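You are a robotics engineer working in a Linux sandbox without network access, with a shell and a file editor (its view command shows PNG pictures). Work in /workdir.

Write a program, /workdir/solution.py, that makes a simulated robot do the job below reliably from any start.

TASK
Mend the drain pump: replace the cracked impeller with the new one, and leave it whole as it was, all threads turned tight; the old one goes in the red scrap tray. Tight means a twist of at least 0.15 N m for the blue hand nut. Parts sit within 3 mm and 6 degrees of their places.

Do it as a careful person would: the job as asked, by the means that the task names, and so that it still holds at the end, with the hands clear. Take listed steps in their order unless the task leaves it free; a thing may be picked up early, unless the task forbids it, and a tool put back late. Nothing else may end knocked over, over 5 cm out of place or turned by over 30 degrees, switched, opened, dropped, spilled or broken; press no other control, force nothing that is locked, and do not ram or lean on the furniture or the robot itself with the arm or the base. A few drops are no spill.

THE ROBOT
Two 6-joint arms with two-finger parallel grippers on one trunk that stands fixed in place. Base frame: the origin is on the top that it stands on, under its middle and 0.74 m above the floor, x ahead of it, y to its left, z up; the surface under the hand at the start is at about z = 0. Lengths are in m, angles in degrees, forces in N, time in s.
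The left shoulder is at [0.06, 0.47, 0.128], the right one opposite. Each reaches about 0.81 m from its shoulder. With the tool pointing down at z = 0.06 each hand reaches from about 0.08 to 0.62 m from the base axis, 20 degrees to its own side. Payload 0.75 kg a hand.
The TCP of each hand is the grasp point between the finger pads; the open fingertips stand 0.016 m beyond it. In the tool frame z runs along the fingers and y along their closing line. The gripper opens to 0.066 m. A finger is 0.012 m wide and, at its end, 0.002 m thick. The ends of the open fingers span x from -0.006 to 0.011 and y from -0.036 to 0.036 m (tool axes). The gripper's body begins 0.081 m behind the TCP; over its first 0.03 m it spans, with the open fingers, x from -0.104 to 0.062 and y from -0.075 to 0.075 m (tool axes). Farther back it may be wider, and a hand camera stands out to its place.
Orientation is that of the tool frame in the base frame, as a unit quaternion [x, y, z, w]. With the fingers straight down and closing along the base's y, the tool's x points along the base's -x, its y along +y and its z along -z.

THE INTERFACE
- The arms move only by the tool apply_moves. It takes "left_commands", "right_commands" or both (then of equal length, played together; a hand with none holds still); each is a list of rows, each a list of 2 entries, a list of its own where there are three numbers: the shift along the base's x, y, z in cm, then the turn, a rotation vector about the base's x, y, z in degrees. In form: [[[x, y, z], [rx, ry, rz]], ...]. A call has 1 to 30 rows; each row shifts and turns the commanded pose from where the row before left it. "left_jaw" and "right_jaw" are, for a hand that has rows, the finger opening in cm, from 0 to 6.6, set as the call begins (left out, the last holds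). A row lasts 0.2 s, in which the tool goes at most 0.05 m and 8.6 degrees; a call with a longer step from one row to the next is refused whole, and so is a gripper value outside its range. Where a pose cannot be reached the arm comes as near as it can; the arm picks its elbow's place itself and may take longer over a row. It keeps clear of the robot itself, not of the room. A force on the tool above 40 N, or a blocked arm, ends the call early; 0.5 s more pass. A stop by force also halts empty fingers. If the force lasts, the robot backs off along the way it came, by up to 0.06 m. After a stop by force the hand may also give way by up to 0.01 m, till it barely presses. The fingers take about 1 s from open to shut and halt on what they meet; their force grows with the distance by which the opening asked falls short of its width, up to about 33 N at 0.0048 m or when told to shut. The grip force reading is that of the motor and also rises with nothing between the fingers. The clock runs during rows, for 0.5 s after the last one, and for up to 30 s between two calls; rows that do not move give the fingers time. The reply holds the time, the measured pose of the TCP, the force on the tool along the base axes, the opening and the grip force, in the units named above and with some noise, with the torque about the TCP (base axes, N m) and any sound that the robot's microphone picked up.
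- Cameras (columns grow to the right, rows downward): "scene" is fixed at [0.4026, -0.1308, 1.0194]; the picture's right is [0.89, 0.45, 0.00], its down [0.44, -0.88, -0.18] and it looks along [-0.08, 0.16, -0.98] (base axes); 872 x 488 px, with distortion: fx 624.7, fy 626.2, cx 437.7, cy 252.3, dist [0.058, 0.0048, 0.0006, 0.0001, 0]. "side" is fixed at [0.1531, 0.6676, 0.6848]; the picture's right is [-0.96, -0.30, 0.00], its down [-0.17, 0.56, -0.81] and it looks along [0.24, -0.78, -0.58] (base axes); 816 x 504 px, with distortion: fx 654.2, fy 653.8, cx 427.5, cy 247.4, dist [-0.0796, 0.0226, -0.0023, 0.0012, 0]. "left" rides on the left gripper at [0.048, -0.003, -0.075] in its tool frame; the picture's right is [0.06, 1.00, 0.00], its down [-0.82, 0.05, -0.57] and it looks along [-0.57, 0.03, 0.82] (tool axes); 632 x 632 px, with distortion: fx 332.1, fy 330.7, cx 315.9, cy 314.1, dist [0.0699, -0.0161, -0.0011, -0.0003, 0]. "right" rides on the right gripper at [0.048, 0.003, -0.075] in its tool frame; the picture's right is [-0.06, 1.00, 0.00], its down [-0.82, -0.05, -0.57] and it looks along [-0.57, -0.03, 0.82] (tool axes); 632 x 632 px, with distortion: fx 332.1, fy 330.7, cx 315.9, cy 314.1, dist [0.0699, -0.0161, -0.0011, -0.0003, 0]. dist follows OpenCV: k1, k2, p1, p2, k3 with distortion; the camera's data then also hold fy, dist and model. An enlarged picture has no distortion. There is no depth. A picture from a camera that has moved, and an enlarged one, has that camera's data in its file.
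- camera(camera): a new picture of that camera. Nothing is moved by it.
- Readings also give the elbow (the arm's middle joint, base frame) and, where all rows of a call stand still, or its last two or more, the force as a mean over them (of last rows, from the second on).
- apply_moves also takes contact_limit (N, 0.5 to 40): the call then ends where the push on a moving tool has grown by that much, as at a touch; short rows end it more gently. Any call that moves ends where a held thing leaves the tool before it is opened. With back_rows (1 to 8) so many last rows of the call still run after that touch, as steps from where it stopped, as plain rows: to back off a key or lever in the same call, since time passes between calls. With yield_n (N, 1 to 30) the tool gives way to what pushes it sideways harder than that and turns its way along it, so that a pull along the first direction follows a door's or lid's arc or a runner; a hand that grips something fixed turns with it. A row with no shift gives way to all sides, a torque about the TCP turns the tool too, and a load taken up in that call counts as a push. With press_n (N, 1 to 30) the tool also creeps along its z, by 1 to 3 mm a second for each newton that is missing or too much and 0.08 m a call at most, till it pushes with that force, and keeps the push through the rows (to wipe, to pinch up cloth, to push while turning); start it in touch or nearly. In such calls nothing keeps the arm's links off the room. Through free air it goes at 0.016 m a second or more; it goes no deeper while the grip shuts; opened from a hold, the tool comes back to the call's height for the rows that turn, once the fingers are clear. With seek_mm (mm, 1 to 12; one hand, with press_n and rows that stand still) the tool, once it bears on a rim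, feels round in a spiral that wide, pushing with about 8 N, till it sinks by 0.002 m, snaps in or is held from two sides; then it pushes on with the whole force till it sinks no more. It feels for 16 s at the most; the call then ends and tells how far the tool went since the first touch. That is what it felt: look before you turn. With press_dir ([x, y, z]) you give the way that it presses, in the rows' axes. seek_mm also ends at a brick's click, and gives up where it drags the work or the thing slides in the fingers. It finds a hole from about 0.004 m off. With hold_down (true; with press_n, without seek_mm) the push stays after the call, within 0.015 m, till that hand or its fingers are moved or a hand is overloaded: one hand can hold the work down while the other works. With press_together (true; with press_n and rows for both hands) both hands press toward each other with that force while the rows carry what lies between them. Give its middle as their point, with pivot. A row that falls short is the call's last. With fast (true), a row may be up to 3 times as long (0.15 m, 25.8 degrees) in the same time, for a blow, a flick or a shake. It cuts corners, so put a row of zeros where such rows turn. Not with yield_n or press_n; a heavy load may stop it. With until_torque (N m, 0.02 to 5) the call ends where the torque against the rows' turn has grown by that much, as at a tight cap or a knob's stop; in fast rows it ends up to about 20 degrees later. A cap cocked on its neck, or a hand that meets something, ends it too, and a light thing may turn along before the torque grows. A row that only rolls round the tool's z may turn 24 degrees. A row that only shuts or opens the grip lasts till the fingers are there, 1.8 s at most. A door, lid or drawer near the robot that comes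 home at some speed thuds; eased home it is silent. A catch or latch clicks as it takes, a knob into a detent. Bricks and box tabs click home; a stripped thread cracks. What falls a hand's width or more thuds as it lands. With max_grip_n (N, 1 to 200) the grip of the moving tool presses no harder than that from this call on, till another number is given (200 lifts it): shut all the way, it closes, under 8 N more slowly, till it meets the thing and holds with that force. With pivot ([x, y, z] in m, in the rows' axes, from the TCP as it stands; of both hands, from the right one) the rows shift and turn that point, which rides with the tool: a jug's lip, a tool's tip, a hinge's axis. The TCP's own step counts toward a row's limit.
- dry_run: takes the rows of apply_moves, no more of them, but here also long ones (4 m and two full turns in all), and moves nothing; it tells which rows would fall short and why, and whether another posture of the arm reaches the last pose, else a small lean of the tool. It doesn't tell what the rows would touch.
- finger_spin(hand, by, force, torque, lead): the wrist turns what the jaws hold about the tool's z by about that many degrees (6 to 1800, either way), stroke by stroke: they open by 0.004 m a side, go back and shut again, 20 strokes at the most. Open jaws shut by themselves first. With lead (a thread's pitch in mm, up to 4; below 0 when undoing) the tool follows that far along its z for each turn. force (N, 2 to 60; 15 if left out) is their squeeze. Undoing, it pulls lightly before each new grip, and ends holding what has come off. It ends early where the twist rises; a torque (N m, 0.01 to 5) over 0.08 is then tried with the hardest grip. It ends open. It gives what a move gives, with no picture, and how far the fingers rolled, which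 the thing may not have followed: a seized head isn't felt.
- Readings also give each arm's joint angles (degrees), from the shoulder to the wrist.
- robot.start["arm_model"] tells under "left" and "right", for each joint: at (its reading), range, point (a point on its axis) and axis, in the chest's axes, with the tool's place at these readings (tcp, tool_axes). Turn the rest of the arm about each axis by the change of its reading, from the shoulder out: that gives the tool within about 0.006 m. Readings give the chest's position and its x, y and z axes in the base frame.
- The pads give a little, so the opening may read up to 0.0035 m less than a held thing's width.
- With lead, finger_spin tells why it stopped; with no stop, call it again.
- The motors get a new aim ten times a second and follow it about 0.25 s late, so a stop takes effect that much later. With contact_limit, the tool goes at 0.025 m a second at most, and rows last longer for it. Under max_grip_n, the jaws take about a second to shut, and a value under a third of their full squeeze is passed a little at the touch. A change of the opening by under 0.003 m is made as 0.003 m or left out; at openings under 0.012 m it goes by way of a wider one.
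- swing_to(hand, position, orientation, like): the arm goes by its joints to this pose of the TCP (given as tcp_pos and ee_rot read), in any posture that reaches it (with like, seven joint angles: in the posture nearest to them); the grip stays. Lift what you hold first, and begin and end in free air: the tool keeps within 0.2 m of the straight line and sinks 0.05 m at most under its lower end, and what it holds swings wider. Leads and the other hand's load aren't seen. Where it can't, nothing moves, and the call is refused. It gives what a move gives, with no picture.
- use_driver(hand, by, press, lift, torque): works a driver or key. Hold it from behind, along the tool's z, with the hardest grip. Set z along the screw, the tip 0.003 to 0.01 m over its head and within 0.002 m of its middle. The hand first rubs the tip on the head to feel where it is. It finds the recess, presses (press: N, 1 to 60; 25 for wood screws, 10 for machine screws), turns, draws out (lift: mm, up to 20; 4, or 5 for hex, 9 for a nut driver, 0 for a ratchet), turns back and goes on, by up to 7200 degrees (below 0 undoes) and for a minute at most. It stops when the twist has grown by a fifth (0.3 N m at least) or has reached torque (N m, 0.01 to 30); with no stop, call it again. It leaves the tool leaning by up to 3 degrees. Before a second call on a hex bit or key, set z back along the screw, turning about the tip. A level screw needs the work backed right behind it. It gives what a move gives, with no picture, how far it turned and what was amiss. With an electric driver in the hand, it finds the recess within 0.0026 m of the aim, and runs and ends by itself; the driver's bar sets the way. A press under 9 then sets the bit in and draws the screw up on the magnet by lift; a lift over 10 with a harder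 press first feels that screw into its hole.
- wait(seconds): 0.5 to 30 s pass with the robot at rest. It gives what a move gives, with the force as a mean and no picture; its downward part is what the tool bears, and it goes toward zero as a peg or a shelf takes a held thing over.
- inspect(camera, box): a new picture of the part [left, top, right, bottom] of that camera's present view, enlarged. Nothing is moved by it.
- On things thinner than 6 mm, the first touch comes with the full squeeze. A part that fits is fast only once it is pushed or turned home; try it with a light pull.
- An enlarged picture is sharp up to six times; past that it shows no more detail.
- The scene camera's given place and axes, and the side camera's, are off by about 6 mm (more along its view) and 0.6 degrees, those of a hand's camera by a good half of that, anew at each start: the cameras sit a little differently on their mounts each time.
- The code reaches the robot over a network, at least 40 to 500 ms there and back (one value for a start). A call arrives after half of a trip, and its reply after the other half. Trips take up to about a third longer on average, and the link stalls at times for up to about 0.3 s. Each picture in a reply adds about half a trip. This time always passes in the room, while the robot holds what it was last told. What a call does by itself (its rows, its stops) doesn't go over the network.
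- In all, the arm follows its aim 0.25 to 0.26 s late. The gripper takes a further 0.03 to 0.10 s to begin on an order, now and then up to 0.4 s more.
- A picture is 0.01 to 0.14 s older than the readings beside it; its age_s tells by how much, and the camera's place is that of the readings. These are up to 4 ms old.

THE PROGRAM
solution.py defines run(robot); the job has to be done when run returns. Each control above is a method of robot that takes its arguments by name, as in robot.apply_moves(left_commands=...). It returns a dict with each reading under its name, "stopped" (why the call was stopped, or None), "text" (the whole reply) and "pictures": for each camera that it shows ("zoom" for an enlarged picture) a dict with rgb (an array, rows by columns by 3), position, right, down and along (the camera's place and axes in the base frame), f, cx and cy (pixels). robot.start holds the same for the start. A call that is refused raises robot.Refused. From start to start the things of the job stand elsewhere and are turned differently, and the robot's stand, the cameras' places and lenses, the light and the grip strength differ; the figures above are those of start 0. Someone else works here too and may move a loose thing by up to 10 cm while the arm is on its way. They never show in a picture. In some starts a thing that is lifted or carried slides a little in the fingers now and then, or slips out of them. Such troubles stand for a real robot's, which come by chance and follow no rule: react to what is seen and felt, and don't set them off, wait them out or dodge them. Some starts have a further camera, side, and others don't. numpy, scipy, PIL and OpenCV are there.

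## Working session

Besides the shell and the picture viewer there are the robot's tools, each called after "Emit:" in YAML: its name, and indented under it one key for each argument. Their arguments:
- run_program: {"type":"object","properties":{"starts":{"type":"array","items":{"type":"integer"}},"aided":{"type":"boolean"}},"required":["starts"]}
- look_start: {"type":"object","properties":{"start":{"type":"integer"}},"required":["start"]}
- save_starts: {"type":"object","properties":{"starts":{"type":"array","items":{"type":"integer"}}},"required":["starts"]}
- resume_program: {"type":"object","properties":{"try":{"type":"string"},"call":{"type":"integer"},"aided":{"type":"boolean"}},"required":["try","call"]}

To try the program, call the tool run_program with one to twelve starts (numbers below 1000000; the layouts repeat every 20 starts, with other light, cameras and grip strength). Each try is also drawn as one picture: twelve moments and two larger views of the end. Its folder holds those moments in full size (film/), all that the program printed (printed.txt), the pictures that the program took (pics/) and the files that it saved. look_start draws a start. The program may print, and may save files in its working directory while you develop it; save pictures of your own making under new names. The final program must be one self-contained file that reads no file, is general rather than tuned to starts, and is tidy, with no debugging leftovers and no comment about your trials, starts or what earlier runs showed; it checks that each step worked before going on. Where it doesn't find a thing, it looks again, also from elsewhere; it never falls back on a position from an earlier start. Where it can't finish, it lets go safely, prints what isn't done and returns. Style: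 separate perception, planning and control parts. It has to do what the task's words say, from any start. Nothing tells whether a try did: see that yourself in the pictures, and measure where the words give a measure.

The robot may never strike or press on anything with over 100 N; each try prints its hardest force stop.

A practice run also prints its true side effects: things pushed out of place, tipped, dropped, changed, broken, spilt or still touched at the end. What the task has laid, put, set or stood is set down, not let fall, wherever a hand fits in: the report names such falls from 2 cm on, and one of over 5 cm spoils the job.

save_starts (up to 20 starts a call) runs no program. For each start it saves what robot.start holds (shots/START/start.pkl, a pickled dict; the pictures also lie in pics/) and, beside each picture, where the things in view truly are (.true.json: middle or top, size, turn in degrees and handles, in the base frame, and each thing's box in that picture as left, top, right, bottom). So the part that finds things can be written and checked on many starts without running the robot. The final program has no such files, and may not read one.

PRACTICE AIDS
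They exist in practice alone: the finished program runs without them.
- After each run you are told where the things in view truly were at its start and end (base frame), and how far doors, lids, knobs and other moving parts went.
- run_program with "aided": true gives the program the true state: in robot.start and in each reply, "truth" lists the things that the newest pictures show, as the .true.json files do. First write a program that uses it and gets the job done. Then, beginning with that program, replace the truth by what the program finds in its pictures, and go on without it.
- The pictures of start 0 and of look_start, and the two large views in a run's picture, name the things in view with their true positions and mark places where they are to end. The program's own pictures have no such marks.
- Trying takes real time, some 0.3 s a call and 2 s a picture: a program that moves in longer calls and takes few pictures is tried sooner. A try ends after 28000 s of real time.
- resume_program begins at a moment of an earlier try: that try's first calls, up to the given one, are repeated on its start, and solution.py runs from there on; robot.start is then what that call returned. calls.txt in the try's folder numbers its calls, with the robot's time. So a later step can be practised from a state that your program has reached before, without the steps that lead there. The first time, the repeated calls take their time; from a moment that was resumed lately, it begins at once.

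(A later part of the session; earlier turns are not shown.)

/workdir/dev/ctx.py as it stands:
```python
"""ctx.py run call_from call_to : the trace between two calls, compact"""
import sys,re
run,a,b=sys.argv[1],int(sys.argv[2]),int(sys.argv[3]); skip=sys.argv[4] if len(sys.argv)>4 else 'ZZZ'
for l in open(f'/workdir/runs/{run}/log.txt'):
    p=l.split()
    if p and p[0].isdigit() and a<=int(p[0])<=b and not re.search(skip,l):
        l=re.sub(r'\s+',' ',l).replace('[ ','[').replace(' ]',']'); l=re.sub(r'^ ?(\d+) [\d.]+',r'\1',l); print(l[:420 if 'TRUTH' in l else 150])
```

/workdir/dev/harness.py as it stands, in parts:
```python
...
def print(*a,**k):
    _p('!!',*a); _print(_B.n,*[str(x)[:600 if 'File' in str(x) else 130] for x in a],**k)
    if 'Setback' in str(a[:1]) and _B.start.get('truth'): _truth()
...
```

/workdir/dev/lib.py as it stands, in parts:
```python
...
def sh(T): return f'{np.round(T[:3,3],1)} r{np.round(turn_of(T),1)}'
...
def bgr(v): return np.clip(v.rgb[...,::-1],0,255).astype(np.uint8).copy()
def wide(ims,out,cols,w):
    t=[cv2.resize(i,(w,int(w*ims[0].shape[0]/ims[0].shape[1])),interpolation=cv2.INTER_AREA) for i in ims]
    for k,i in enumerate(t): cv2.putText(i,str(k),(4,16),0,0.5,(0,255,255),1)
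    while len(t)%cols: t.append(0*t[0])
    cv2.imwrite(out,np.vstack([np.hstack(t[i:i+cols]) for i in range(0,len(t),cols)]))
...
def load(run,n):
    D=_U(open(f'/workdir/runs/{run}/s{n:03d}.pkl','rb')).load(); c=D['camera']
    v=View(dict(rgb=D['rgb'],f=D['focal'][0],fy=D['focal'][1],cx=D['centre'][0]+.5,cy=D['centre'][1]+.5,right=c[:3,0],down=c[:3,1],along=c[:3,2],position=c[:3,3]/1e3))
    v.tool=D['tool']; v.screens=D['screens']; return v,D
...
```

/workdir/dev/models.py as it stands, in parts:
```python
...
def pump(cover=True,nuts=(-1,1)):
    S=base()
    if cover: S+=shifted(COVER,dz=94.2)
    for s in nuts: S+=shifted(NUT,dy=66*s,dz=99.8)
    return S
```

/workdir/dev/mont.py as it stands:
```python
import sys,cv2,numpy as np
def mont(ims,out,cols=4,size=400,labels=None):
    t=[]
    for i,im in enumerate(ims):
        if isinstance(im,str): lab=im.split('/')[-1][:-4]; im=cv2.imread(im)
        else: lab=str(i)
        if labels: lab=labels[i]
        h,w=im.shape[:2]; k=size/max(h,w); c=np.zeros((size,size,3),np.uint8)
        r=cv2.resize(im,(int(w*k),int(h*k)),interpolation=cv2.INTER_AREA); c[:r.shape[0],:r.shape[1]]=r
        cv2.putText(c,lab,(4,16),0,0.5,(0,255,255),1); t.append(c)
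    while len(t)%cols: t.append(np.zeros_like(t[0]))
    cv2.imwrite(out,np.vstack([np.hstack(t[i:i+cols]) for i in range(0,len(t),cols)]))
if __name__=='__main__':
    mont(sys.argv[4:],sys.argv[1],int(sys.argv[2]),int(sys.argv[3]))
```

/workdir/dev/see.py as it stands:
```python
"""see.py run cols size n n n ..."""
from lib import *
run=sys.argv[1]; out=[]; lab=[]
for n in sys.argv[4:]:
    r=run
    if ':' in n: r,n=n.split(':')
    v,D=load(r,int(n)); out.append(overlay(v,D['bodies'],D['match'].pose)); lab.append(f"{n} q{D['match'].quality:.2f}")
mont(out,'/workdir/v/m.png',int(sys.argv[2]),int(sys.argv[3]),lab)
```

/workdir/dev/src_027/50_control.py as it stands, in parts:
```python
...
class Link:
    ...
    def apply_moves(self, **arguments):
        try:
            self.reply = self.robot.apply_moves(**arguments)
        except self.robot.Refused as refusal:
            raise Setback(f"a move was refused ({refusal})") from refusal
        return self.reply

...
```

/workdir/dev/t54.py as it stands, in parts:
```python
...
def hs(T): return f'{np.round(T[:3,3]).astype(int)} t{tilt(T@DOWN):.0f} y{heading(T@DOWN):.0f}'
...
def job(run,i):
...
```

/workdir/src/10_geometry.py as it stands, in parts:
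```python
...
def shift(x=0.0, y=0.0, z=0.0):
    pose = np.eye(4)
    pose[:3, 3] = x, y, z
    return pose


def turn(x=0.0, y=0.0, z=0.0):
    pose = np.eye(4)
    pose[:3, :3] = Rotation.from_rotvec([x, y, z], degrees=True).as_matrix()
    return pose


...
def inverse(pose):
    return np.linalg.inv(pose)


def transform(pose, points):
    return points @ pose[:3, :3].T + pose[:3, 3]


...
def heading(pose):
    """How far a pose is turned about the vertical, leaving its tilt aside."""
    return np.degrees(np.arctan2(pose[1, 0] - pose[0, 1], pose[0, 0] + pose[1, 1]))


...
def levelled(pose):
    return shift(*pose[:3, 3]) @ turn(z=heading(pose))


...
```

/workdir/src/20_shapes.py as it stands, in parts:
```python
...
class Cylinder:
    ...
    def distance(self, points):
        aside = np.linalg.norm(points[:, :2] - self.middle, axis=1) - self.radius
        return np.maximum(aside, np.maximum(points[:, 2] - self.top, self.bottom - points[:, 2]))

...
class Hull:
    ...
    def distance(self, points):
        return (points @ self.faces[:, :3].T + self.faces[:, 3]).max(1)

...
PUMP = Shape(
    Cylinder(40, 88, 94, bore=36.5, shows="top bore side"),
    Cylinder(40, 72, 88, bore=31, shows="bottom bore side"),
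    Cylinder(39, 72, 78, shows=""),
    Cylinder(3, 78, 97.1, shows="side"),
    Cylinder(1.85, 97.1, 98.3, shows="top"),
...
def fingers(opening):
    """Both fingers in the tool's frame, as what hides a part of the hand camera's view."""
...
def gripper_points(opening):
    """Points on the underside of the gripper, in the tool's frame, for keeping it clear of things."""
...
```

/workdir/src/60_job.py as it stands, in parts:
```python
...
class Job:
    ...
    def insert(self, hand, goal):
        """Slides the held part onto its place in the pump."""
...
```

```bash
cd /workdir; grep corr runs/031_start73/log.txt | awk '{$2="";print}' | sed 's/\[ /[/g' | cut -c1-120 | awk 'NR%3==1' | head -30; python3 dev/ctx.py 031_start73 335 383 'TRUTH|> (fetch|reach|put_on)' | cut -c1-170
```

```text
15  corr [-0. 0. -2.7] [1.1 -6.9 0. ] 3.6 at [274.1 97.7 193.1] lean[7. 0.9] yaw-3
41  corr [1.4 4.4 -3.6] [2.3 -6.4 -0. ] 5.1 at [277.3 178.7 122.8] lean[-0. -0.1] yaw-0
224  corr [0.5 0.7 -5.7] [1.8 -6.7 0. ] 2.7 at [259.7 111.2 224.6] lean[-0.2 -0.1] yaw1
277  corr [-0.2 2.1 -5.1] [1.8 -6.6 0.1] 4.4 at [274.5 109.2 141.8] lean[0.2 -0.7] yaw-1
315  corr [-3.7 9.4 1.5] [1.1 0.8 0.6] 4.9 at [278.9 110.6 137.6] lean[12.6 20.8] yaw60
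392  corr [-5.6 10.3 1.7] [1.4 1.5 -0. ] 3.9 at [238.5 13.3 194. ] lean[-0.6 0.4] yaw70
418  corr [-3.2 8.5 1.2] [0.8 0.6 0.7] 5.3 at [275.3 109.6 124.9] lean[17.6 26.6] yaw57 held [-14.3 -0.1 -23.9] r[0.7 39
435  corr [-3.2 8.3 1.3] [1.2 0.5 0.8] 5.2 at [280.9 117.1 117.9] lean[17.8 26.9] yaw58 held [-20.1 -0.1 -15.2] r[2.9 70
454  corr [0.1 3.5 -4.5] [-0.5 1.2 2.1] 4.0 at [269.7 102.9 125.5] lean[31.6 44.6] yaw55 held [-18.8 -0.2 -17.8] r[3.1 7
478  corr [0.9 3.3 -4.4] [-0.5 1.1 2. ] 4.1 at [268.6 101.4 121.1] lean[31.8 44.6] yaw54 held [-18.8 -0.4 -17.8] r[3. 72
496  corr [0.2 3.9 -4.2] [-1. 0.3 -1.1] 5.1 at [268.3 102.8 128.4] lean[31.6 44.5] yaw55 held [-17.2 -0.3 -20.2] r[2.8 6
517  corr [-0.2 3.8 -3.9] [-1.4 -0.4 -3.4] 5.9 at [271.1 101.1 124.1] lean[32.1 44. ] yaw54 held [-18.8 -0.4 -17.9] r[2.
540  corr [-1.3 2.4 -3. ] [-0.9 -0.8 -4. ] 5.8 at [262.9 99.3 122.2] lean[30.9 45.5] yaw55 held [-23.5 -4.7 -33.1] r[2.5
558  corr [-0.8 5.7 -4.7] [-1.3 -0.1 -4. ] 5.2 at [233.8 71.2 145.3] lean[30.7 47.1] yaw58 held [-45.7 -10.1 -70.8] r[4.
335 step miss [-0.9 -2.9 -0.6] z 48.0 F [1.1 2. 3.] 
336 step miss [-0.8 -2.7 -0.9] z 39.5 F [-0.4 0.5 2.6] 
337 step miss [-0.5 -2. -0.7] z 36.0 F [-1.6 -2.2 6.2] 
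338 step miss [1. -0.6 1.7] z 35.5 F [-1.1 1.6 12.5] 
338 > let_go 
342 search#50 IMPELLER 1 q=0.81 n=210 d [-0.3 -0. 2.5] [0.1 0. -0.1] at [277.1 -228.7 10.6] 
342 > take_stock 
344 travel right [290. -470.1 300.] lean[0. 0.] yaw0 miss [1.1 -0.3 -2.1] bias [-0.8 -0.3 -0.5 0.2 -0. -0.8] 
347 === step 6 
347 plan ('left', '[314.6 -16. 28.9] lean[15.3 4.1] yaw15', '->', '[274.5 109.6 106.8] lean[14. 7.3] yaw27', False) 
349 travel left [314.6 -16. 73.9] lean[15.3 4.1] yaw15 miss [-1. 0.8 -2.9] bias [-0.1 -1.8 0.4 -0.2 -0.7 0.2] 
351 search#51 IMPELLER 1 q=0.86 n=225 d [4.6 7.8 -3.1] [1.5 1.1 -0.8] at [321.3 -7.6 -3.] 
352 settle miss [0.5 0.3 0.2] [-0.1 -0.2 0.3] 
354 search#52 IMPELLER 1 q=0.77 n=189 d [0.7 -0.8 0.1] [1.4 0.8 0.4] at [322. -8.4 -2.9] 
359 STOP stopped in row 1 (left hand): the force on the tool passed its limit at 45 N (the readings are from after the stop); the commanded pose is no
359 !! Setback: the left hand was held up (stopped in row 1 (left hand): the force on the tool passed its limit at 45 N (the readings are from after t
360 > free_hands 
365 travel left [290. 469.9 300.] lean[0. 0.] yaw0 miss [1.6 0.5 5.3] bias [0.4 -0.9 2.2 -1.6 -2.4 -0.7] 
366 plan ('left', '[322. -8.4 24.1] lean[0. 0.] yaw30', '->', '[276.4 110.6 105.] lean[0. 0.] yaw-17', False) 
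366 > align left w=42.8 
366 > look_from_near left w=42.8 
368 travel left [256.4 110.6 195.] lean[0. 0.] yaw0 miss [0.3 -1.3 2.5] bias [0.2 -1.4 -0.6 0. 0.4 0.5] 
369 search#53 PUMP 1 q=0.97 n=908 d [-1.3 1.1 1.4] [0.1 0.2 -1.6] at [275.1 111.7 1.4] 
369 corr [0.4 1.3 -5.3] [1.7 -6.7 0.] 3.3 at [257.5 108.2 196.] lean[0.1 -0.3] yaw1 
371 travel left [322. -8.4 69.1] lean[0. 0.] yaw30 miss [-0.4 -0. -0.5] bias [0.1 -2.1 0.4 0.1 -0.4 0.1] 
373 search#54 IMPELLER 1 q=0.89 n=223 d [0.3 -6.2 4.8] [-0.2 0.3 0.2] at [322.4 -14.6 2.] 
375 settle miss [-1. 0.8 0.5] [0.1 0.3 -0.1] 
377 search#55 IMPELLER 1 q=0.86 n=188 d [0.3 -0.4 -0.3] [-0.3 0.5 0.2] at [322.7 -15. 1.6] 
382 STOP stopped in row 1 (left hand): the force on the tool passed its limit at 40 N (the readings are from after the stop); the commanded pose is no
382 !! Setback: the left hand was held up (stopped in row 1 (left hand): the force on the tool passed its limit at 40 N (the readings are from after t
383 > free_hands 
```

```bash
cd /workdir; python3 dev/ctx.py 031_start73 354 356 | cut -c1-170; sed -n '/^ 354 /,/^ 359 /p' runs/031_start73/log.txt | cut -c1-200; python3 dev/ctx.py 031_start73 392 436 'TRUTH|> |travel' | cut -c1-170; grep TRUTH runs/031_start73/log.txt | sed -n 2,3p | cut -c1-90; python3 dev/see.py 031_start73 3 520 52 55 61
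```

```text
354 search#52 IMPELLER 1 q=0.77 n=189 d [0.7 -0.8 0.1] [1.4 0.8 0.4] at [322. -8.4 -2.9] 
 354  448.4       search#52 IMPELLER 1 q=0.77 n=189 d [ 0.7 -0.8  0.1] [1.4 0.8 0.4] at [322.   -8.4  -2.9]
 359  453.2       STOP stopped in row 1 (left hand): the force on the tool passed its limit at 45 N (the readings are from after the stop); the commanded pose is now the measured one
392 search#56 PUMP 1 q=0.86 n=842 d [5.5 -2.3 0.8] [-0.3 -0.7 -0.5] at [281.9 108.3 0.8] 
392 corr [-5.6 10.3 1.7] [1.4 1.5 -0.] 3.9 at [238.5 13.3 194.] lean[-0.6 0.4] yaw70 
396 search#57 IMPELLER 1 q=0.86 n=206 d [-7. 1.5 0.8] [-0.2 0.9 0.1] at [315.6 -13.6 2.5] 
397 settle miss [0.7 -0.4 0.2] [-0.2 -0.1 -0.1] 
399 search#58 IMPELLER 1 q=0.73 n=185 d [0.5 0.5 -0.7] [0. 0.2 -0.] at [316.1 -13.1 1.8] 
399 search#59 IMPELLER 1 q=0.75 n=185 d [0.6 0.6 7.2] [0.1 0.1 -0.1] at [316.3 -12.9 1.7] 
400 settle miss [0.4 -0.3 -1.1] [0. -0.1 -0.2] 
403 step miss [-0.3 1. -2.5] z 72.4 F [-0.4 0.2 -3.3] 
404 search#60 IMPELLER 1 q=0.79 n=161 d [0.6 0.2 -0.2] [-0.9 1. -0.4] at [12.5 0.2 25.6] 
407 search#61 IMPELLER 1 q=0.77 n=161 d [0. 0.3 0.3] [-0.4 0.1 0.6] at [12.5 0.3 25.9] 
407 search#62 PUMP 1 q=0.81 n=351 d [-3. 2.1 0.1] [0.3 0.2 0.5] at [273.5 112.8 0.1] 
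407 corr [-3.2 8.9 1.6] [0.7 0.7 0.7] 5.2 at [276.7 109.5 143.6] lean[18. 26.] yaw57 held [-12.5 0.3 -25.9] r[1.3 33.1 2.] 
412 settle miss [-0.1 0.1 -0.8] [0. 0.2 0.] 
413 search#63 IMPELLER 1 q=0.82 n=161 d [0.1 0.1 -0.4] [-0.3 0. 0.5] at [12.6 0.1 25.5] 
413 search#64 PUMP 1 q=0.80 n=389 d [-0.1 -0.4 0.5] [-0.2 0. -0.] at [276.4 110.2 0.5] 
413 corr [-3.2 8.9 1.1] [0.9 0.7 0.7] 5.3 at [274.3 107.7 128.6] lean[17.3 26.1] yaw57 held [-12.6 0.1 -25.5] r[1. 33.1 1.8] 
414 step miss [0.2 1. 0.3] z 125.7 F [-0.8 0.4 7.7] 
415 step miss [0.5 1. 3.3] z 125.4 F [-1.9 0.9 8.8] 
416 step miss [0.6 1.1 6.4] z 125.3 F [-2.3 -1.7 8.4] 
417 step miss [0.8 2.2 9.1] z 124.8 F [-1.8 -0.4 9.4] 
418 search#65 IMPELLER 1 q=0.86 n=165 d [1.7 -0.1 -1.6] [-0.4 6.2 -1.3] at [14.3 -0.1 23.9] 
418 search#66 PUMP 1 q=0.78 n=389 d [-0. 0.5 -0.1] [0. 0. 0.1] at [276.4 111.1 -0.1] 
418 corr [-3.2 8.5 1.2] [0.8 0.6 0.7] 5.3 at [275.3 109.6 124.9] lean[17.6 26.6] yaw57 held [-14.3 -0.1 -23.9] r[0.7 39.3 3.3] 
420 step miss [-0.8 0. 1.9] z 118.3 F [-3.9 -10.8 2.6] 
421 step miss [-0.2 0.4 2.4] z 117.5 F [-3.3 -4.7 6.4] 
422 step miss [0. 0.7 5.3] z 117.3 F [-4.9 -6.5 14.3] 
423 search#67 IMPELLER 1 q=0.73 n=169 d [1.9 -0.5 -1.7] [0.1 8.7 -1.5] at [16.2 -0.5 22.2] 
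423 search#68 PUMP 1 q=0.79 n=385 d [-0.2 -0.3 0.2] [-0. 0. -0.] at [276.2 110.4 0.2] 
423 corr [-3. 8.7 1.] [0.9 0.6 0.7] 5.3 at [277.1 110.3 117.1] lean[17.2 26.4] yaw58 held [-16.2 -0.5 -22.2] r[0.8 48. 4.5] 
425 step miss [0.9 -2.2 1.2] z 119.0 F [-4.7 -13.6 1.4] 
426 step miss [1.5 -1. 2.1] z 117.9 F [-3.9 -7.7 7.] 
427 step miss [1.5 -1.1 5.4] z 117.9 F [-3.3 -8.7 7.7] 
428 step miss [1.7 -0.9 8.5] z 117.8 F [-5.2 -10.3 10.] 
429 search#69 IMPELLER 1 q=0.64 n=160 d [2. -0.1 -2.3] [-0.2 7.7 -0.4] at [18.2 -0.1 19.9] 
429 search#70 IMPELLER 1 q=0.63 n=162 d [11.4 -0. -0.6] [-0. 37.9 -0.2] at [18.3 -0. 19.8] 
429 search#71 PUMP 1 q=0.78 n=381 d [0.1 0. -0.2] [0. -0. 0.1] at [276.6 110.7 -0.2] 
429 corr [-3.1 8.7 1.2] [0.8 0.6 0.6] 5.3 at [278.3 112.4 118.] lean[17.5 26.1] yaw58 held [-18.2 -0.1 -19.9] r[2.1 55.7 4.4] 
431 step miss [1.3 0.2 2.5] z 120.5 F [-3.4 -13.3 1.8] 
432 step miss [1.4 0.4 3.2] z 120.2 F [1.9 4.1 1.6] 
433 step miss [2. 1.3 5.4] z 119.0 F [1.7 5.7 3.4] 
434 step miss [2.3 1.6 7.7] z 117.8 F [-2. -4. 9.9] 
435 search#72 IMPELLER 1 q=0.40 n=147 d [0.6 -0.3 -8.8] [0.1 8.1 -1.8] at [18.8 -0.3 11.1] 
435 search#73 IMPELLER 1 q=0.75 n=93 d [10.3 -0.1 -4.2] [-0. 44.9 -0.1] at [20.1 -0.1 15.2] 
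435 search#74 PUMP 1 q=0.72 n=360 d [-0.1 0.3 0.1] [0.1 0. 0.] at [276.4 110.9 0.1] 
435 search#75 PUMP 1 q=0.77 n=361 d [-5. 5.6 4.4] [2.6 3.2 7.8] at [276.1 110.3 -0.1] 
435 corr [-3.2 8.3 1.3] [1.2 0.5 0.8] 5.2 at [280.9 117.1 117.9] lean[17.8 26.9] yaw58 held [-20.1 -0.1 -15.2] r[2.9 70.6 4.2] 
 360  453.2 TRUTH [('impeller', [322, -26, 14], -43.0, 0), ('ff sieve', [117, 5, 15], -90.
 383  480.3 TRUTH [('impeller', [322, -26, 14], -43.0, 0), ('ff sieve', [117, 5, 15], -90.
```

View /workdir/v/m.png

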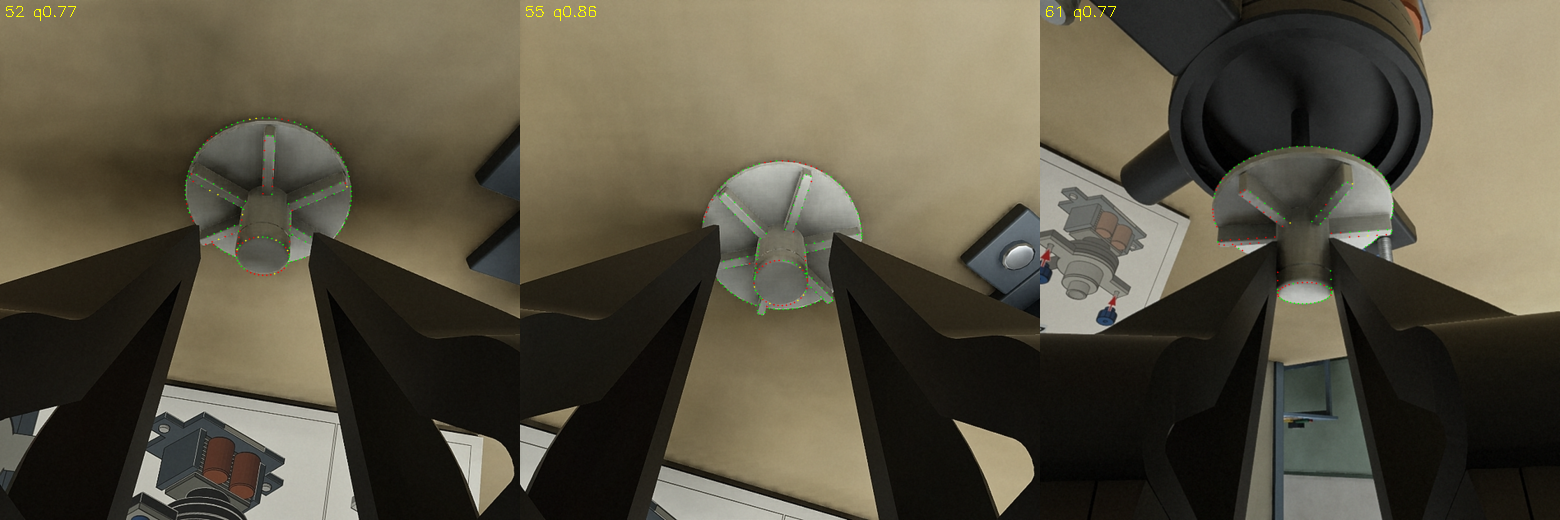

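```bash
cd /workdir; cat > /tmp/a.py <<'E'
import sys; sys.path.insert(0,'/workdir/dev')
from t54 import *
j=job('031_start73',6); b=j.bench; p=b.new_impeller
print(sh(b.pump))
for n in (52,55):
    v,D=load('031_start73',n); m=D['match']
    tool=shift(*(b.pump[:3,3]+(42,-126,0)))@inverse(levelled(m.pose)@turn(z=-heading(m.pose)))@v.tool
    pts=transform(tool,gripper_points(31)); d=np.array([PUMP.distance(transform(inverse(b.pump),q[None])) for q in pts])
    print(hs(v.tool),hs(tool),d.min(),gripper_points(31)[d.argmin()],pts[d.argmin()]-b.pump[:3,3])
    X=np.array(list(product(np.linspace(-104,62,60),np.linspace(-75,75,60),(-81,))));pts=transform(inverse(b.pump)@tool,X); d=np.array([PUMP.distance(q[None]) for q in pts]); print(d.min(),X[d.argmin()],pts[d.argmin()])
    print('tips',transform(inverse(m.pose)@v.tool,fingers(31).corners)[:,2].min())
E
python3 /tmp/a.py; python3 dev/ctx.py 031_start97 99 160 'step miss|> (fetch|reach|put_on|take_)|settle' | cut -c1-330
```

```text
[276.4 110.6   0. ] r[ 0.   0.  -0.7]
[319 -12  39] t16 y14 [315 -19  42] t16 y14 1.618797004638452 [  1.   55.5 -46. ] [ 11.4  -77.98  84.48]
-0.30030673293849475 [  0.1   69.92 -81.  ] [ -0.17 -65.42 118.  ]
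tips 23.642385020599058
[319 -19  39] t1 y30 [315 -19  37] t1 y30 1.6877383615607622 [  6.67  75.   -81.  ] [ -5.25 -67.37 117.13]
-0.040369989215562896 [  2.92  72.46 -81.  ] [  0.06 -67.67 117.14]
tips 21.30112788937879
99 DROP hand nut [230.2 167. 159.6] lean[0. -0.] yaw100 
101 !! Setback: injected drop of the hand nut. 
102 TRUTH [('impeller', [305, -84, 14], -148.0, 0), ('ff sieve', [230, 100, 103], -90.0, 0), ('mp cover', [230, 100, 121], -90.0, 0), ('hand nut', [230, 166, 119], 19.0, 0), ('hand nut', [230, 34, 113], -90.0, 0), ('rap tray', [230, -240, 18], -90.0, 0)] 
102 > free_hands 
107 travel left [289.9 470.1 300.] lean[0. 0.] yaw0 miss [1.2 0.7 -3.2] bias [0. -0.5 -0.3 0. 0. -0.2] 
110 > search_for hand nut 
111 > finds_at hand nut 
111 > align right w=66.1 
111 > look_from_near right w=66.1 
113 travel right [190.8 25.7 195.] lean[0. 0.] yaw0 miss [0. 2.2 -2.5] bias [-0. -1.5 -0.8 0.2 0.3 -0.] 
114 search#13 PUMP 5 q=0.88 n=846 d [-0.2 0.5 0.2] [0.1 0.1 0.1] at [229.9 99. 0.2] 
114 corr [-0.7 3.8 0.2] [0.8 -2.3 0.] 1.1 at [190.5 27.9 192.3] lean[0.2 -0.1] yaw-0 
114 > look_from_near right w=66.1 
116 STOP stopped in row 4 (right hand): the force on the tool passed its limit at 48 N (the readings are from after the stop); the commanded pose is n
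116 !! Setback: the right hand was held up (stopped in row 4 (right hand): the force on the tool passed its limit at 48 N (the readings are from after
117 TRUTH [('impeller', [305, -84, 14], -148.0, 0), ('ff sieve', [230, 100, 103], -90.0, 0), ('mp cover', [230, 100, 121], -90.0, 0), ('hand nut', [230, 166, 119], 19.0, 0), ('hand nut', [230, 34, 113], -90.0, 0)] 
117 > free_hands 
122 travel right [289.9 -469.9 300.] lean[0. 0.] yaw0 miss [0. -0.8 -3.] bias [-0.2 -0.3 2.1 -0.1 -1.1 -0.3] 
126 > search_for hand nut 
127 > finds_at hand nut 
127 > align right w=66.1 
127 > look_from_near right w=66.1 
129 travel right [190.8 25.7 195.] lean[0. 0.] yaw0 miss [-0.5 1.4 -2.7] bias [0.2 -1.5 -0.6 -0. -0.1 0.3] 
130 search#14 PUMP 5 q=0.88 n=849 d [-0. 0. 0.3] [-0. -0. -0.1] at [230.1 98.6 0.3] 
130 corr [-0.5 3.7 -0.1] [0.8 -2.2 -0.] 1.0 at [190.5 27. 192.] lean[-0.2 -0.] yaw-0 
130 > look_from_near right w=66.1 
132 travel right [607.4 -501.9 110.] lean[0. 0.] yaw-3 miss [-3.1 -1. 26.7] bias [0. -1.8 -0.7 -0.1 -0.2 0.1] 
133 search#15 NUT 1 q=0.33 n=134 d [0.1 0.7 6.9] [3.1 -3. -1.3] at [728.1 -489.3 1.9] 
133 search#16 NUT 1 q=0.35 n=133 d [-9.3 0.8 -1.7] [1.2 -1.6 5.1] at [718.7 -489.2 3.3] 
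133 search#17 NUT 1 q=0.54 n=153 d [36.5 7. 15.6] [2.6 2.4 -96.6] at [751.4 -483. 24.5] 
133 search#18 NUT 1 q=0.65 n=153 d [15.2 -42.7 11.3] [2.2 -2.7 83.4] at [730.1 -532.7 30.2] 
133 search#19 NUT 1 q=0.26 n=134 d [14. -31.9 15.7] [1.3 -0.3 0.1] at [742. -521.9 36.9] 
133 search#20 NUT 1 q=0.28 n=134 d [7.4 -31.6 11.9] [1.7 0. 0.] at [735.4 -521.6 43.1] 
133 search#21 NUT 1 q=0.31 n=135 d [-20.4 -3.9 1.6] [0.9 0.2 -0.8] at [727.6 -489.9 -3.4] 
133 search#22 NUT 1 q=0.26 n=138 d [-17.7 -4.4 -9.1] [-0.5 0. -1.4] at [730.3 -490.4 -4.1] 
133 search#23 NUT 1 q=0.54 n=152 d [40. -10.1 18.1] [2.5 -2.5 94.2] at [774.9 -496.1 27.] 
133 search#24 NUT 1 q=0.54 n=152 d [37.9 -10.8 16.8] [2.4 -2.4 94.3] at [772.8 -496.8 35.8] 
133 search#25 NUT 1 q=0.30 n=133 d [-12.1 -11. -9.7] [5.1 2.4 -0.5] at [735.9 -497. 11.5] 
133 search#26 NUT 1 q=0.24 n=134 d [-12.6 -5.9 -9.5] [-1.5 0.2 -0.1] at [735.4 -491.9 21.7] 
133 > finds_on_pump hand nut 
133 > look_from_near left w=42.6 
135 travel right [289.9 -469.9 300.] lean[0. 0.] yaw0 miss [0.6 -0.1 -3.3] bias [0.3 -0.7 0.1 0.1 -0.2 0.2] 
137 travel left [210.1 98.5 221.8] lean[0. 0.] yaw0 miss [-0.8 -1.3 0.] bias [-0.2 -0.9 -0.5 0.3 -0.2 -0.2] 
138 search#27 PUMP 5 q=0.85 n=1047 d [0.4 1. 0.6] [-0.1 -0.1 0.4] at [230.5 99.6 0.6] 
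138 corr [-0.2 -0.3 -2.6] [-0.1 0.8 -0.] 0.9 at [209.4 96. 221.2] lean[0.1 0.1] yaw-0 
138 search#28 NUT 1 q=0.99 n=97 d [0.1 0.5 4.6] [-0.9 1. 0.1] at [229.7 165. 104.6] 
138 search#29 NUT 1 q=0.00 n=0 d [0. 0. 0.] [0. 0. 0.] at [232. 30. 95.] 
138 search#30 NUT 1 q=0.00 n=0 d [0. 0. 0.] [0. 0. 0.] at [232. 30. 105.] 
138 search#31 NUT 1 q=0.00 n=0 d [0. 0. 0.] [0. 0. 0.] at [218.9 30. 108.9] 
138 search#32 NUT 1 q=0.52 n=82 d [-0.4 16.4 3.5] [0.7 1.8 -45.5] at [218.5 46.4 122.4] 
138 search#33 NUT 1 q=0.00 n=0 d [0. 0. 0.] [0. 0. 0.] at [232. 30. 121.2] 
138 search#34 NUT 1 q=0.29 n=79 d [-2.3 -1.8 -0.6] [1. -0.3 2.5] at [229.7 28.2 130.6] 
138 search#35 NUT 1 q=0.96 n=96 d [-3.9 -6.3 7.1] [-1.5 2.2 3.2] at [230.1 165.7 102.1] 
138 search#36 NUT 1 q=0.99 n=95 d [-4.2 -7.2 -0.2] [-1.3 0.6 -0.] at [229.8 164.8 104.8] 
138 search#37 NUT 1 q=0.41 n=73 d [23.9 15.8 1.] [-0. -0. -123.2] at [244.8 187.8 109.9] 
138 search#38 NUT 1 q=0.54 n=108 d [7. 6.6 4.4] [0.5 -3.5 -79.5] at [227.9 178.6 123.3] 
138 search#39 NUT 1 q=0.74 n=95 d [-3.9 -5.9 19.3] [-2. 0.1 -4.2] at [230.1 166.1 140.5] 
138 search#40 NUT 1 q=0.74 n=97 d [-4.1 -6.2 9.5] [-1.4 -0.3 2.5] at [229.9 165.8 140.7] 
138 plan ('left', '[229.7 165. 128.1] lean[0. 0.] yaw0', '->', '[300. 280. 23.5] lean[0. 0.] yaw0', False) 
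140 travel left [229.7 165. 153.1] lean[0. 0.] yaw0 miss [-0.4 0.3 -1.1] bias [-0.6 -0.6 -0.1 0.4 -0.2 -0.9] 
142 search#41 PUMP 6 q=0.87 n=537 d [-0.2 0.1 -0.] [0.6 0.1 -0.3] at [230. 98.7 -0.] 
142 corr [-0.8 1.1 -3.2] [-0.6 0.7 -0.] 0.7 at [229.1 167.7 149.5] lean[0.1 -0.3] yaw0 
146 search#42 PUMP 6 q=0.89 n=510 d [-0.3 -0.3 0.5] [0. -0. -0.1] at [229.8 98.2 0.5] 
146 corr [-0.5 1.5 -3.8] [-0.7 0.7 -0.] 0.6 at [230.1 165.3 130.1] lean[-0. -0.2] yaw-0 
147 > pick_up hand nut 
147 > unscrew left w=42.6 hand nut 
149 roll -224 [229.5 166.3 127.7] lean[-0.6 0.] yaw136 F [-1.7 2.4 -2.6] T [-0.1, -0.05, 0.01] w 42.6 
158 STOP stopped in row 7 (left hand): the force on the tool passed its limit at 57 N (the readings are from after the stop); the commanded pose is no
158 !! Setback: the left hand was held up (stopped in row 7 (left hand): the force on the tool passed its limit at 57 N (the readings are from after t
159 TRUTH [('impeller', [305, -84, 14], -148.0, 0), ('ff sieve', [230, 100, 103], -90.0, 0), ('mp cover', [230, 100, 121], -90.0, 0), ('hand nut', [230, 166, 119], -27.0, 0), ('hand nut', [230, 34, 113], -90.0, 0), ('rap tray', [230, -240, 18], -90.0, 0)] 
159 > free_hands 
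```

```bash
cd /workdir; python3 dev/ctx.py 031_start97 146 159 'TRUTH' | cut -c1-200; python3 dev/ctx.py 031_start97 316 362 'search#|step miss|> (fetch|reach|put_on|take_)|settle' | cut -c1-330; python3 - <<'E'
import sys; sys.path.insert(0,'/workdir/dev')
from lib import *
a=load('031_start97',2)[0]; b=load('031_start97',15)[0]
cv2.imwrite('/workdir/v/m.png',np.hstack([cv2.resize(bgr(a),(1072,600)),cv2.resize(bgr(b),(600,600))]))
E
```

```text
146 search#42 PUMP 6 q=0.89 n=510 d [-0.3 -0.3 0.5] [0. -0. -0.1] at [229.8 98.2 0.5] 
146 corr [-0.5 1.5 -3.8] [-0.7 0.7 -0.] 0.6 at [230.1 165.3 130.1] lean[-0. -0.2] yaw-0 
147 settle miss [0.2 -0. -0.2] [-0.2 0. -0.2] 
147 > pick_up hand nut 
147 > unscrew left w=42.6 hand nut 
149 roll -224 [229.5 166.3 127.7] lean[-0.6 0.] yaw136 F [-1.7 2.4 -2.6] T [-0.1, -0.05, 0.01] w 42.6 
155 settle miss [0. -0.5 0.6] [-0.1 -0.1 0.2] 
158 STOP stopped in row 7 (left hand): the force on the tool passed its limit at 57 N (the readings are from after the stop); the commanded pose is no
158 !! Setback: the left hand was held up (stopped in row 7 (left hand): the force on the tool passed its limit at 57 N (the readings are from after t
159 > free_hands 
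316 DROP cover [278.2 135.3 217.8] lean[0.2 0.5] yaw0 
318 !! Setback: injected drop of the cover. 
319 TRUTH [('impeller', [305, -84, 14], -148.0, 0), ('ff sieve', [230, 100, 103], -90.0, 0), ('mp cover', [209, 214, 26], -110.0, 117), ('hand nut', [300, 284, 13], -163.0, 0), ('hand nut', [100, 204, 13], -88.0, 0), ('rap tray', [230, -240, 18], -90.0, 0)] 
319 > free_hands 
324 travel left [289.9 470.1 300.] lean[0. 0.] yaw0 miss [1.5 0.4 -2.9] bias [-0.2 -0.7 -0. 0.1 -0.1 -0.3] 
327 > search_for cover 
328 > finds_at cover 
328 > align right w=66.1 
328 > look_from_near right w=66.1 
330 travel right [190.8 25.7 195.] lean[0. 0.] yaw0 miss [-1. 0.3 -2.6] bias [-0.2 -1.2 -1. 0.2 0. 0.2] 
331 corr [-0. 3.4 -0.3] [0.9 -2.1 -0.] 0.9 at [190.4 25.7 192.2] lean[-0.3 -0.2] yaw-0 
331 > look_from_near right w=66.1 
333 travel right [602.5 -549.8 110.] lean[0. 0.] yaw-8 miss [-0.9 -0.8 9.4] bias [0. -2.2 -0.4 0.1 0. 0.2] 
334 > finds_at cover 
334 > align left w=42.9 
334 > look_from_near left w=42.9 
336 travel right [289.9 -469.9 300.] lean[0. 0.] yaw0 miss [0.4 1.4 -3.6] bias [0.2 -0.5 0.1 0.1 -0.2 0.4] 
338 travel left [210.1 98.5 195.] lean[0. 0.] yaw0 miss [-0.1 -1.3 1.6] bias [0.1 -1.2 -0.5 -0.1 -0.1 -0.] 
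339 corr [0.3 0. -2.8] [-0.1 0.8 -0.] 0.9 at [210.1 96.3 196.4] lean[0.2 -0.3] yaw-0 
339 > look_from_near left w=42.9 
341 travel left [180. 220. 110.] lean[0. 0.] yaw0 miss [0.4 1.1 -2.4] bias [-0.1 -0.6 -0.2 -0.1 -0.1 -0.] 
342 > finds_at cover 
342 > look_from_near right w=66.1 
344 travel left [289.9 470.1 300.] lean[0. 0.] yaw0 miss [2.2 0.8 -2.7] bias [-0.1 -0.5 -0.6 0.1 0.1 0.1] 
346 travel right [544. -572. 110.] lean[0. 0.] yaw0 miss [0.4 -0. -3.2] bias [-0.1 -1.3 -0.5 0.2 -0.3 0.2] 
347 > finds_on_pump cover 
347 > look_from_near left w=42.9 
349 travel right [289.9 -469.9 300.] lean[0. 0.] yaw0 miss [1.1 1.5 -3.1] bias [0.3 -0.1 -0.2 0.2 -0.2 0.2] 
351 travel left [210.1 98.5 213.3] lean[0. 0.] yaw0 miss [-0.2 -0.9 0.4] bias [0. -1. -0.6 0.1 -0. 0.1] 
352 corr [0.1 -0.3 -2.6] [-0. 0.9 -0.] 0.9 at [209.7 97.3 213.9] lean[-0. -0.2] yaw-0 
353 > finds_at cover 
353 > finds_at cover 
353 > look_from_near right w=66.1 
355 travel left [289.9 470.1 300.] lean[0. 0.] yaw0 miss [2.2 1. -3.2] bias [0.1 -0.5 -0.3 -0.1 0. 0.1] 
357 travel right [607.9 -448.8 110.] lean[0. 0.] yaw2 miss [1. 1.1 -4.6] bias [0.1 -1.4 -0.4 -0. -0.2 0.1] 
358 > finds_at cover 
358 > look_from_near right w=66.1 
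359 STOP stopped in row 5 (right hand): the arm was blocked (hand on something outside); the commanded pose is now the measured one 
359 !! Setback: the right hand was held up (stopped in row 5 (right hand): the arm was blocked (hand on something outside); the commanded pose is now 
360 TRUTH [('impeller', [305, -84, 14], -148.0, 0), ('ff sieve', [230, 100, 103], -90.0, 0), ('mp cover', [209, 214, 26], -110.0, 117), ('hand nut', [300, 284, 13], -163.0, 0), ('hand nut', [100, 204, 13], -88.0, 0)] 
360 > free_hands 
```

View /workdir/v/m.png

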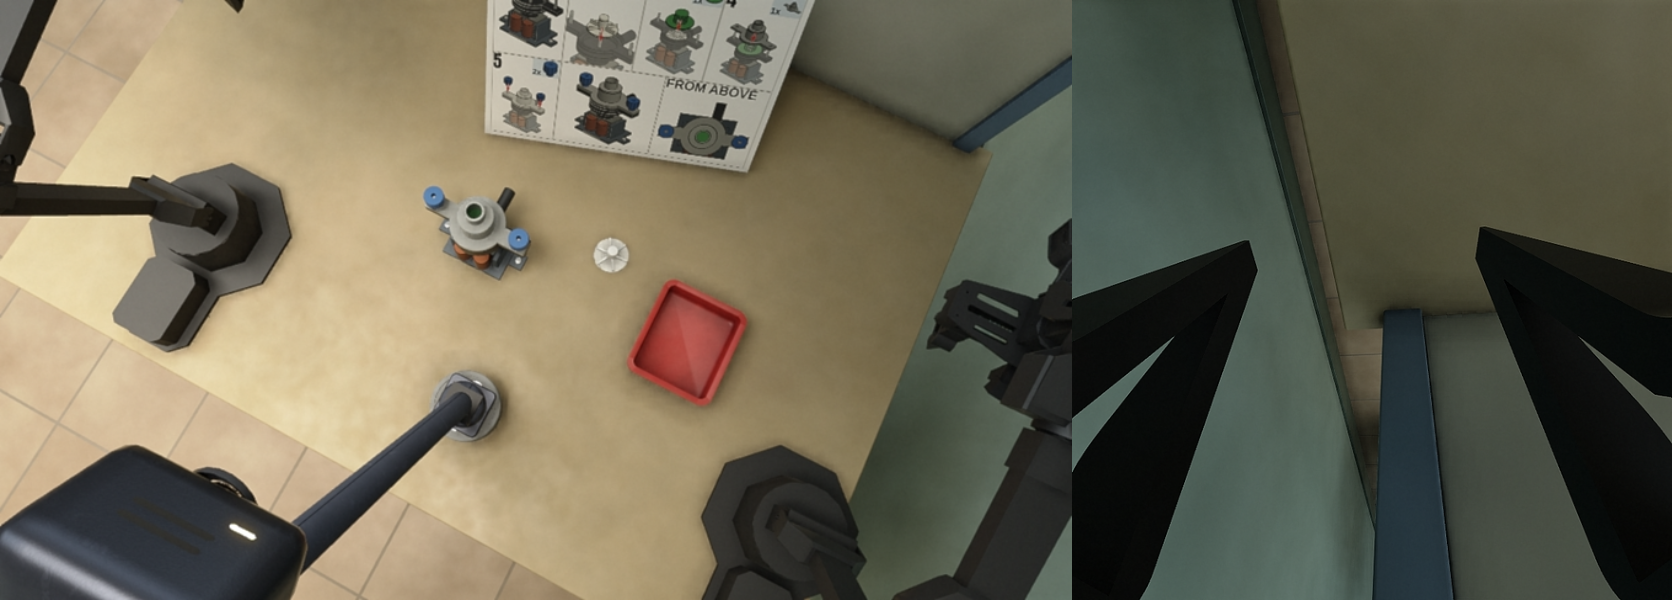

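```bash
cd /workdir; cat > /tmp/a.py <<'E'
import sys; sys.path.insert(0,'/workdir/dev')
from t54 import *
ims=[];lab=[]
for r in sorted(glob.glob('/workdir/runs/03[01]_*')):
    r=os.path.basename(r)
    try: j=job(r,1)
    except Exception: continue
    b=(j.bench.bare*255).astype(np.uint8); im=cv2.cvtColor(b,8)
    for x in (0,300,600,700): im[int((x+60)/2),::6]=(0,0,255)
    for y in (-550,550): im[::6,int((y+600)/2)]=(0,0,255)
    ims.append(im[::-1,::-1].copy()); lab.append(r[-2:])
wide(ims[:20],'/workdir/v/m.png',5,330)
E
python3 /tmp/a.py
```

```text
(no output)
```

View /workdir/v/m.png

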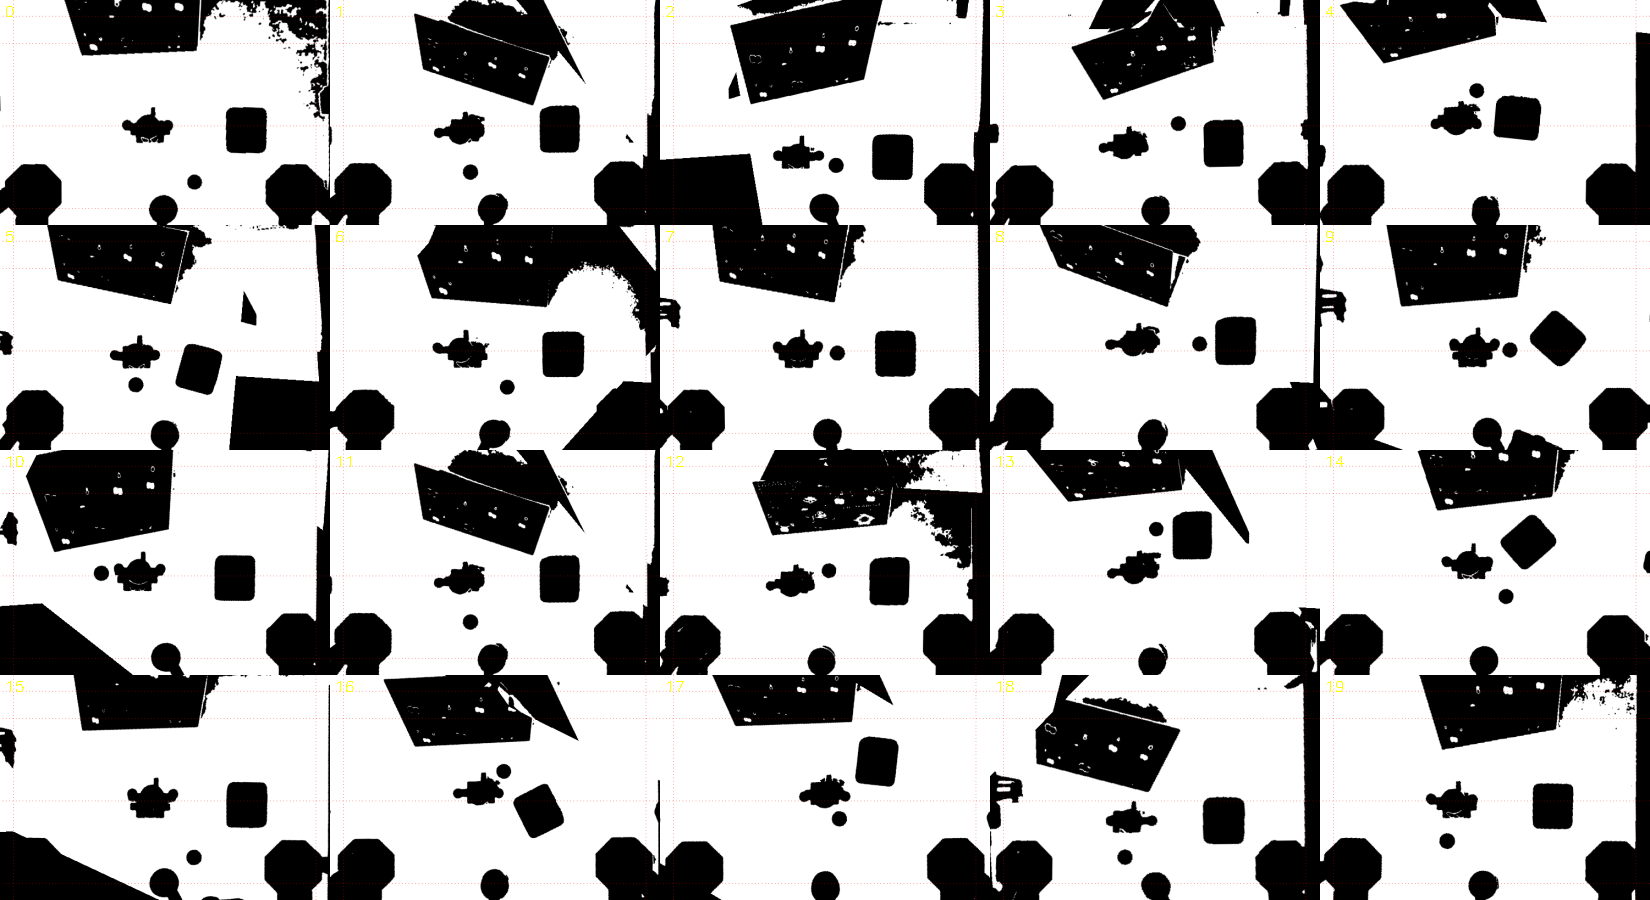

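```bash
cd /workdir; cp solution.py /tmp/keep.py; cat > solution.py <<'E'
import numpy as np
def run(robot):
    def show(r,tag): print(tag,np.round(np.array(r['left_tcp_pos'])*1e3,1),r['left_contact_force'],r['left_wrist_torque'],r['left_gripper_width'],r['left_joint angles'],r['stopped'])
    show(robot.start,'start')
    for k in range(5):
        r=robot.apply_moves(left_commands=[[[0,0,0.006],[0,0,21.6]]]*3); show(r,k)
        if r['stopped']: break
E
```

```text
(no output)
```

Emit:
resume_program:
  try: "031_start97"
  call: 157
  aided: true

```text
start 97: the program ran to its end; ended at 245 s after 5 calls; force stops 1, the hardest at 48 N; side effects: dp nut0 is still touched; picture: runs/032_start97/film.png
truly, at the start (base frame, m): new impeller middle [0.305, -0.084, 0.014], turned -148.0 degrees; fluff sieve middle [0.23, 0.1, 0.103], turned -90.0 degrees; pump cover middle [0.23, 0.1, 0.121], turned -90.0 degrees; blue hand nut middle [0.23, 0.166, 0.113], turned -90.0 degrees; blue hand nut middle [0.23, 0.034, 0.113], turned -90.0 degrees; red scrap tray top [0.23, -0.24, 0.003], turned -90.0 degrees; red scrap tray middle [0.23, -0.24, 0.018], turned -90.0 degrees; leaflet middle [0.549, 0.016, 0.133], turned -72.0 degrees
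truly, at the end (base frame, m): new impeller middle [0.305, -0.084, 0.014], turned -148.0 degrees; fluff sieve middle [0.23, 0.1, 0.103], turned -90.0 degrees; pump cover middle [0.23, 0.1, 0.121], turned -90.0 degrees; blue hand nut middle [0.23, 0.166, 0.119], turned -21.0 degrees; blue hand nut middle [0.23, 0.034, 0.113], turned -90.0 degrees; red scrap tray top [0.23, -0.24, 0.003], turned -90.0 degrees; leaflet middle [0.549, 0.016, 0.133], turned -72.0 degrees; red scrap tray middle [0.23, -0.24, 0.018], turned -90.0 degrees
start [230.9 163.3 132.6] [-4.1, 3.9, -2.4] [-0.13, -0.11, 0.01] 0.0266 [61.4, 1.3, 0.0, 107.0, -1.0, 71.8, -161.2] None
0 [231.6 163.8 134.7] [-3.1, 4.2, -1.8] [-0.1, -0.11, -0.03] 0.0266 [61.5, 1.6, 0.0, 106.2, -1.4, 73.0, -97.0] None
1 [230.9 164.3 135.3] [-2.3, 4.1, -3.2] [-0.14, -0.13, -0.03] 0.0266 [61.0, 2.3, 0.0, 105.2, -0.4, 74.6, -33.1] None
2 [230.9 163.8 135.5] [-2.3, 1.1, 2.9] [0.21, 0.07, -0.01] 0.0266 [60.3, 2.3, 0.0, 105.2, 1.0, 74.5, 30.4] None
3 [230.5 162.6 133.2] [-0.2, 0.1, 6.4] [0.24, 0.14, -0.01] 0.0266 [60.1, 2.1, 0.0, 106.0, 1.5, 73.2, 95.1] None
4 [231.6 162.2 132.8] [0.8, -2.6, 0.3] [0.13, 0.11, 0.0] 0.0266 [60.8, 1.7, 0.0, 106.5, 0.2, 72.1, 160.8] None
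```

```bash
cd /workdir; cat > solution.py <<'E'
import numpy as np
def run(robot):
    def show(r,tag): print(tag,np.round(np.array(r['left_tcp_pos'])*1e3,1),r['left_contact_force'],r['left_wrist_torque'],r['left_gripper_width'],r['left_joint angles'],r['stopped'])
    show(robot.start,'start'); print(robot.start['text'][:300])
    r=robot.apply_moves(left_commands=[[[0,0,0.006],[0,0,21.6]]]*15); show(r,0)
E
```

```text
(no output)
```

Emit:
resume_program:
  try: "031_start97"
  call: 158
  aided: true

```text
start 97: the program ran to its end; ended at 243 s after 1 calls; force stops 1, the hardest at 57 N; side effects: dp nut0 is still touched; picture: runs/033_start97/film.png
truly, at the start (base frame, m): new impeller middle [0.305, -0.084, 0.014], turned -148.0 degrees; fluff sieve middle [0.23, 0.1, 0.103], turned -90.0 degrees; pump cover middle [0.23, 0.1, 0.121], turned -90.0 degrees; blue hand nut middle [0.23, 0.166, 0.113], turned -90.0 degrees; blue hand nut middle [0.23, 0.034, 0.113], turned -90.0 degrees; red scrap tray top [0.23, -0.24, 0.003], turned -90.0 degrees; red scrap tray middle [0.23, -0.24, 0.018], turned -90.0 degrees; leaflet middle [0.549, 0.016, 0.133], turned -72.0 degrees
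truly, at the end (base frame, m): new impeller middle [0.305, -0.084, 0.014], turned -148.0 degrees; fluff sieve middle [0.23, 0.1, 0.103], turned -90.0 degrees; pump cover middle [0.23, 0.1, 0.121], turned -90.0 degrees; blue hand nut middle [0.23, 0.166, 0.118], turned -177.0 degrees; blue hand nut middle [0.23, 0.034, 0.113], turned -90.0 degrees; red scrap tray top [0.23, -0.24, 0.003], turned -90.0 degrees; leaflet middle [0.549, 0.016, 0.133], turned -72.0 degrees; red scrap tray middle [0.23, -0.24, 0.018], turned -90.0 degrees
start [244.3 180.2 132.9] [0.4, 0.6, 1.0] [-0.06, 0.0, 0.02] 0.0 [59.3, 0.9, 0.0, 107.6, -3.2, 73.2, -61.2] stopped in row 7 (left hand): the force on the tool passed its limit at 57 N (the readings are from after the stop); the commanded pose is now the measured one
time: 240.3
left_tcp_pos: [0.2443, 0.1802, 0.1329]
left_ee_rot: [0.872, 0.488, 0.026, -0.015]
left_contact_force: [0.4, 0.6, 1.0]
left_wrist_torque: [-0.06, 0.0, 0.02]
left_gripper_width: 0.0
left_finger_force: 25.6
left_joint angles: [59.3, 0.9, 0.0, 107.6, -3.2, 73.2, -61.2]
left_elbow: [0.0929, 0
0 [246.6 180.1 131.7] [4.2, -3.8, 4.9] [0.15, 0.13, -0.03] 0.0 [56.6, -0.7, 0.0, 109.6, 1.1, 69.7, 175.0] None
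```

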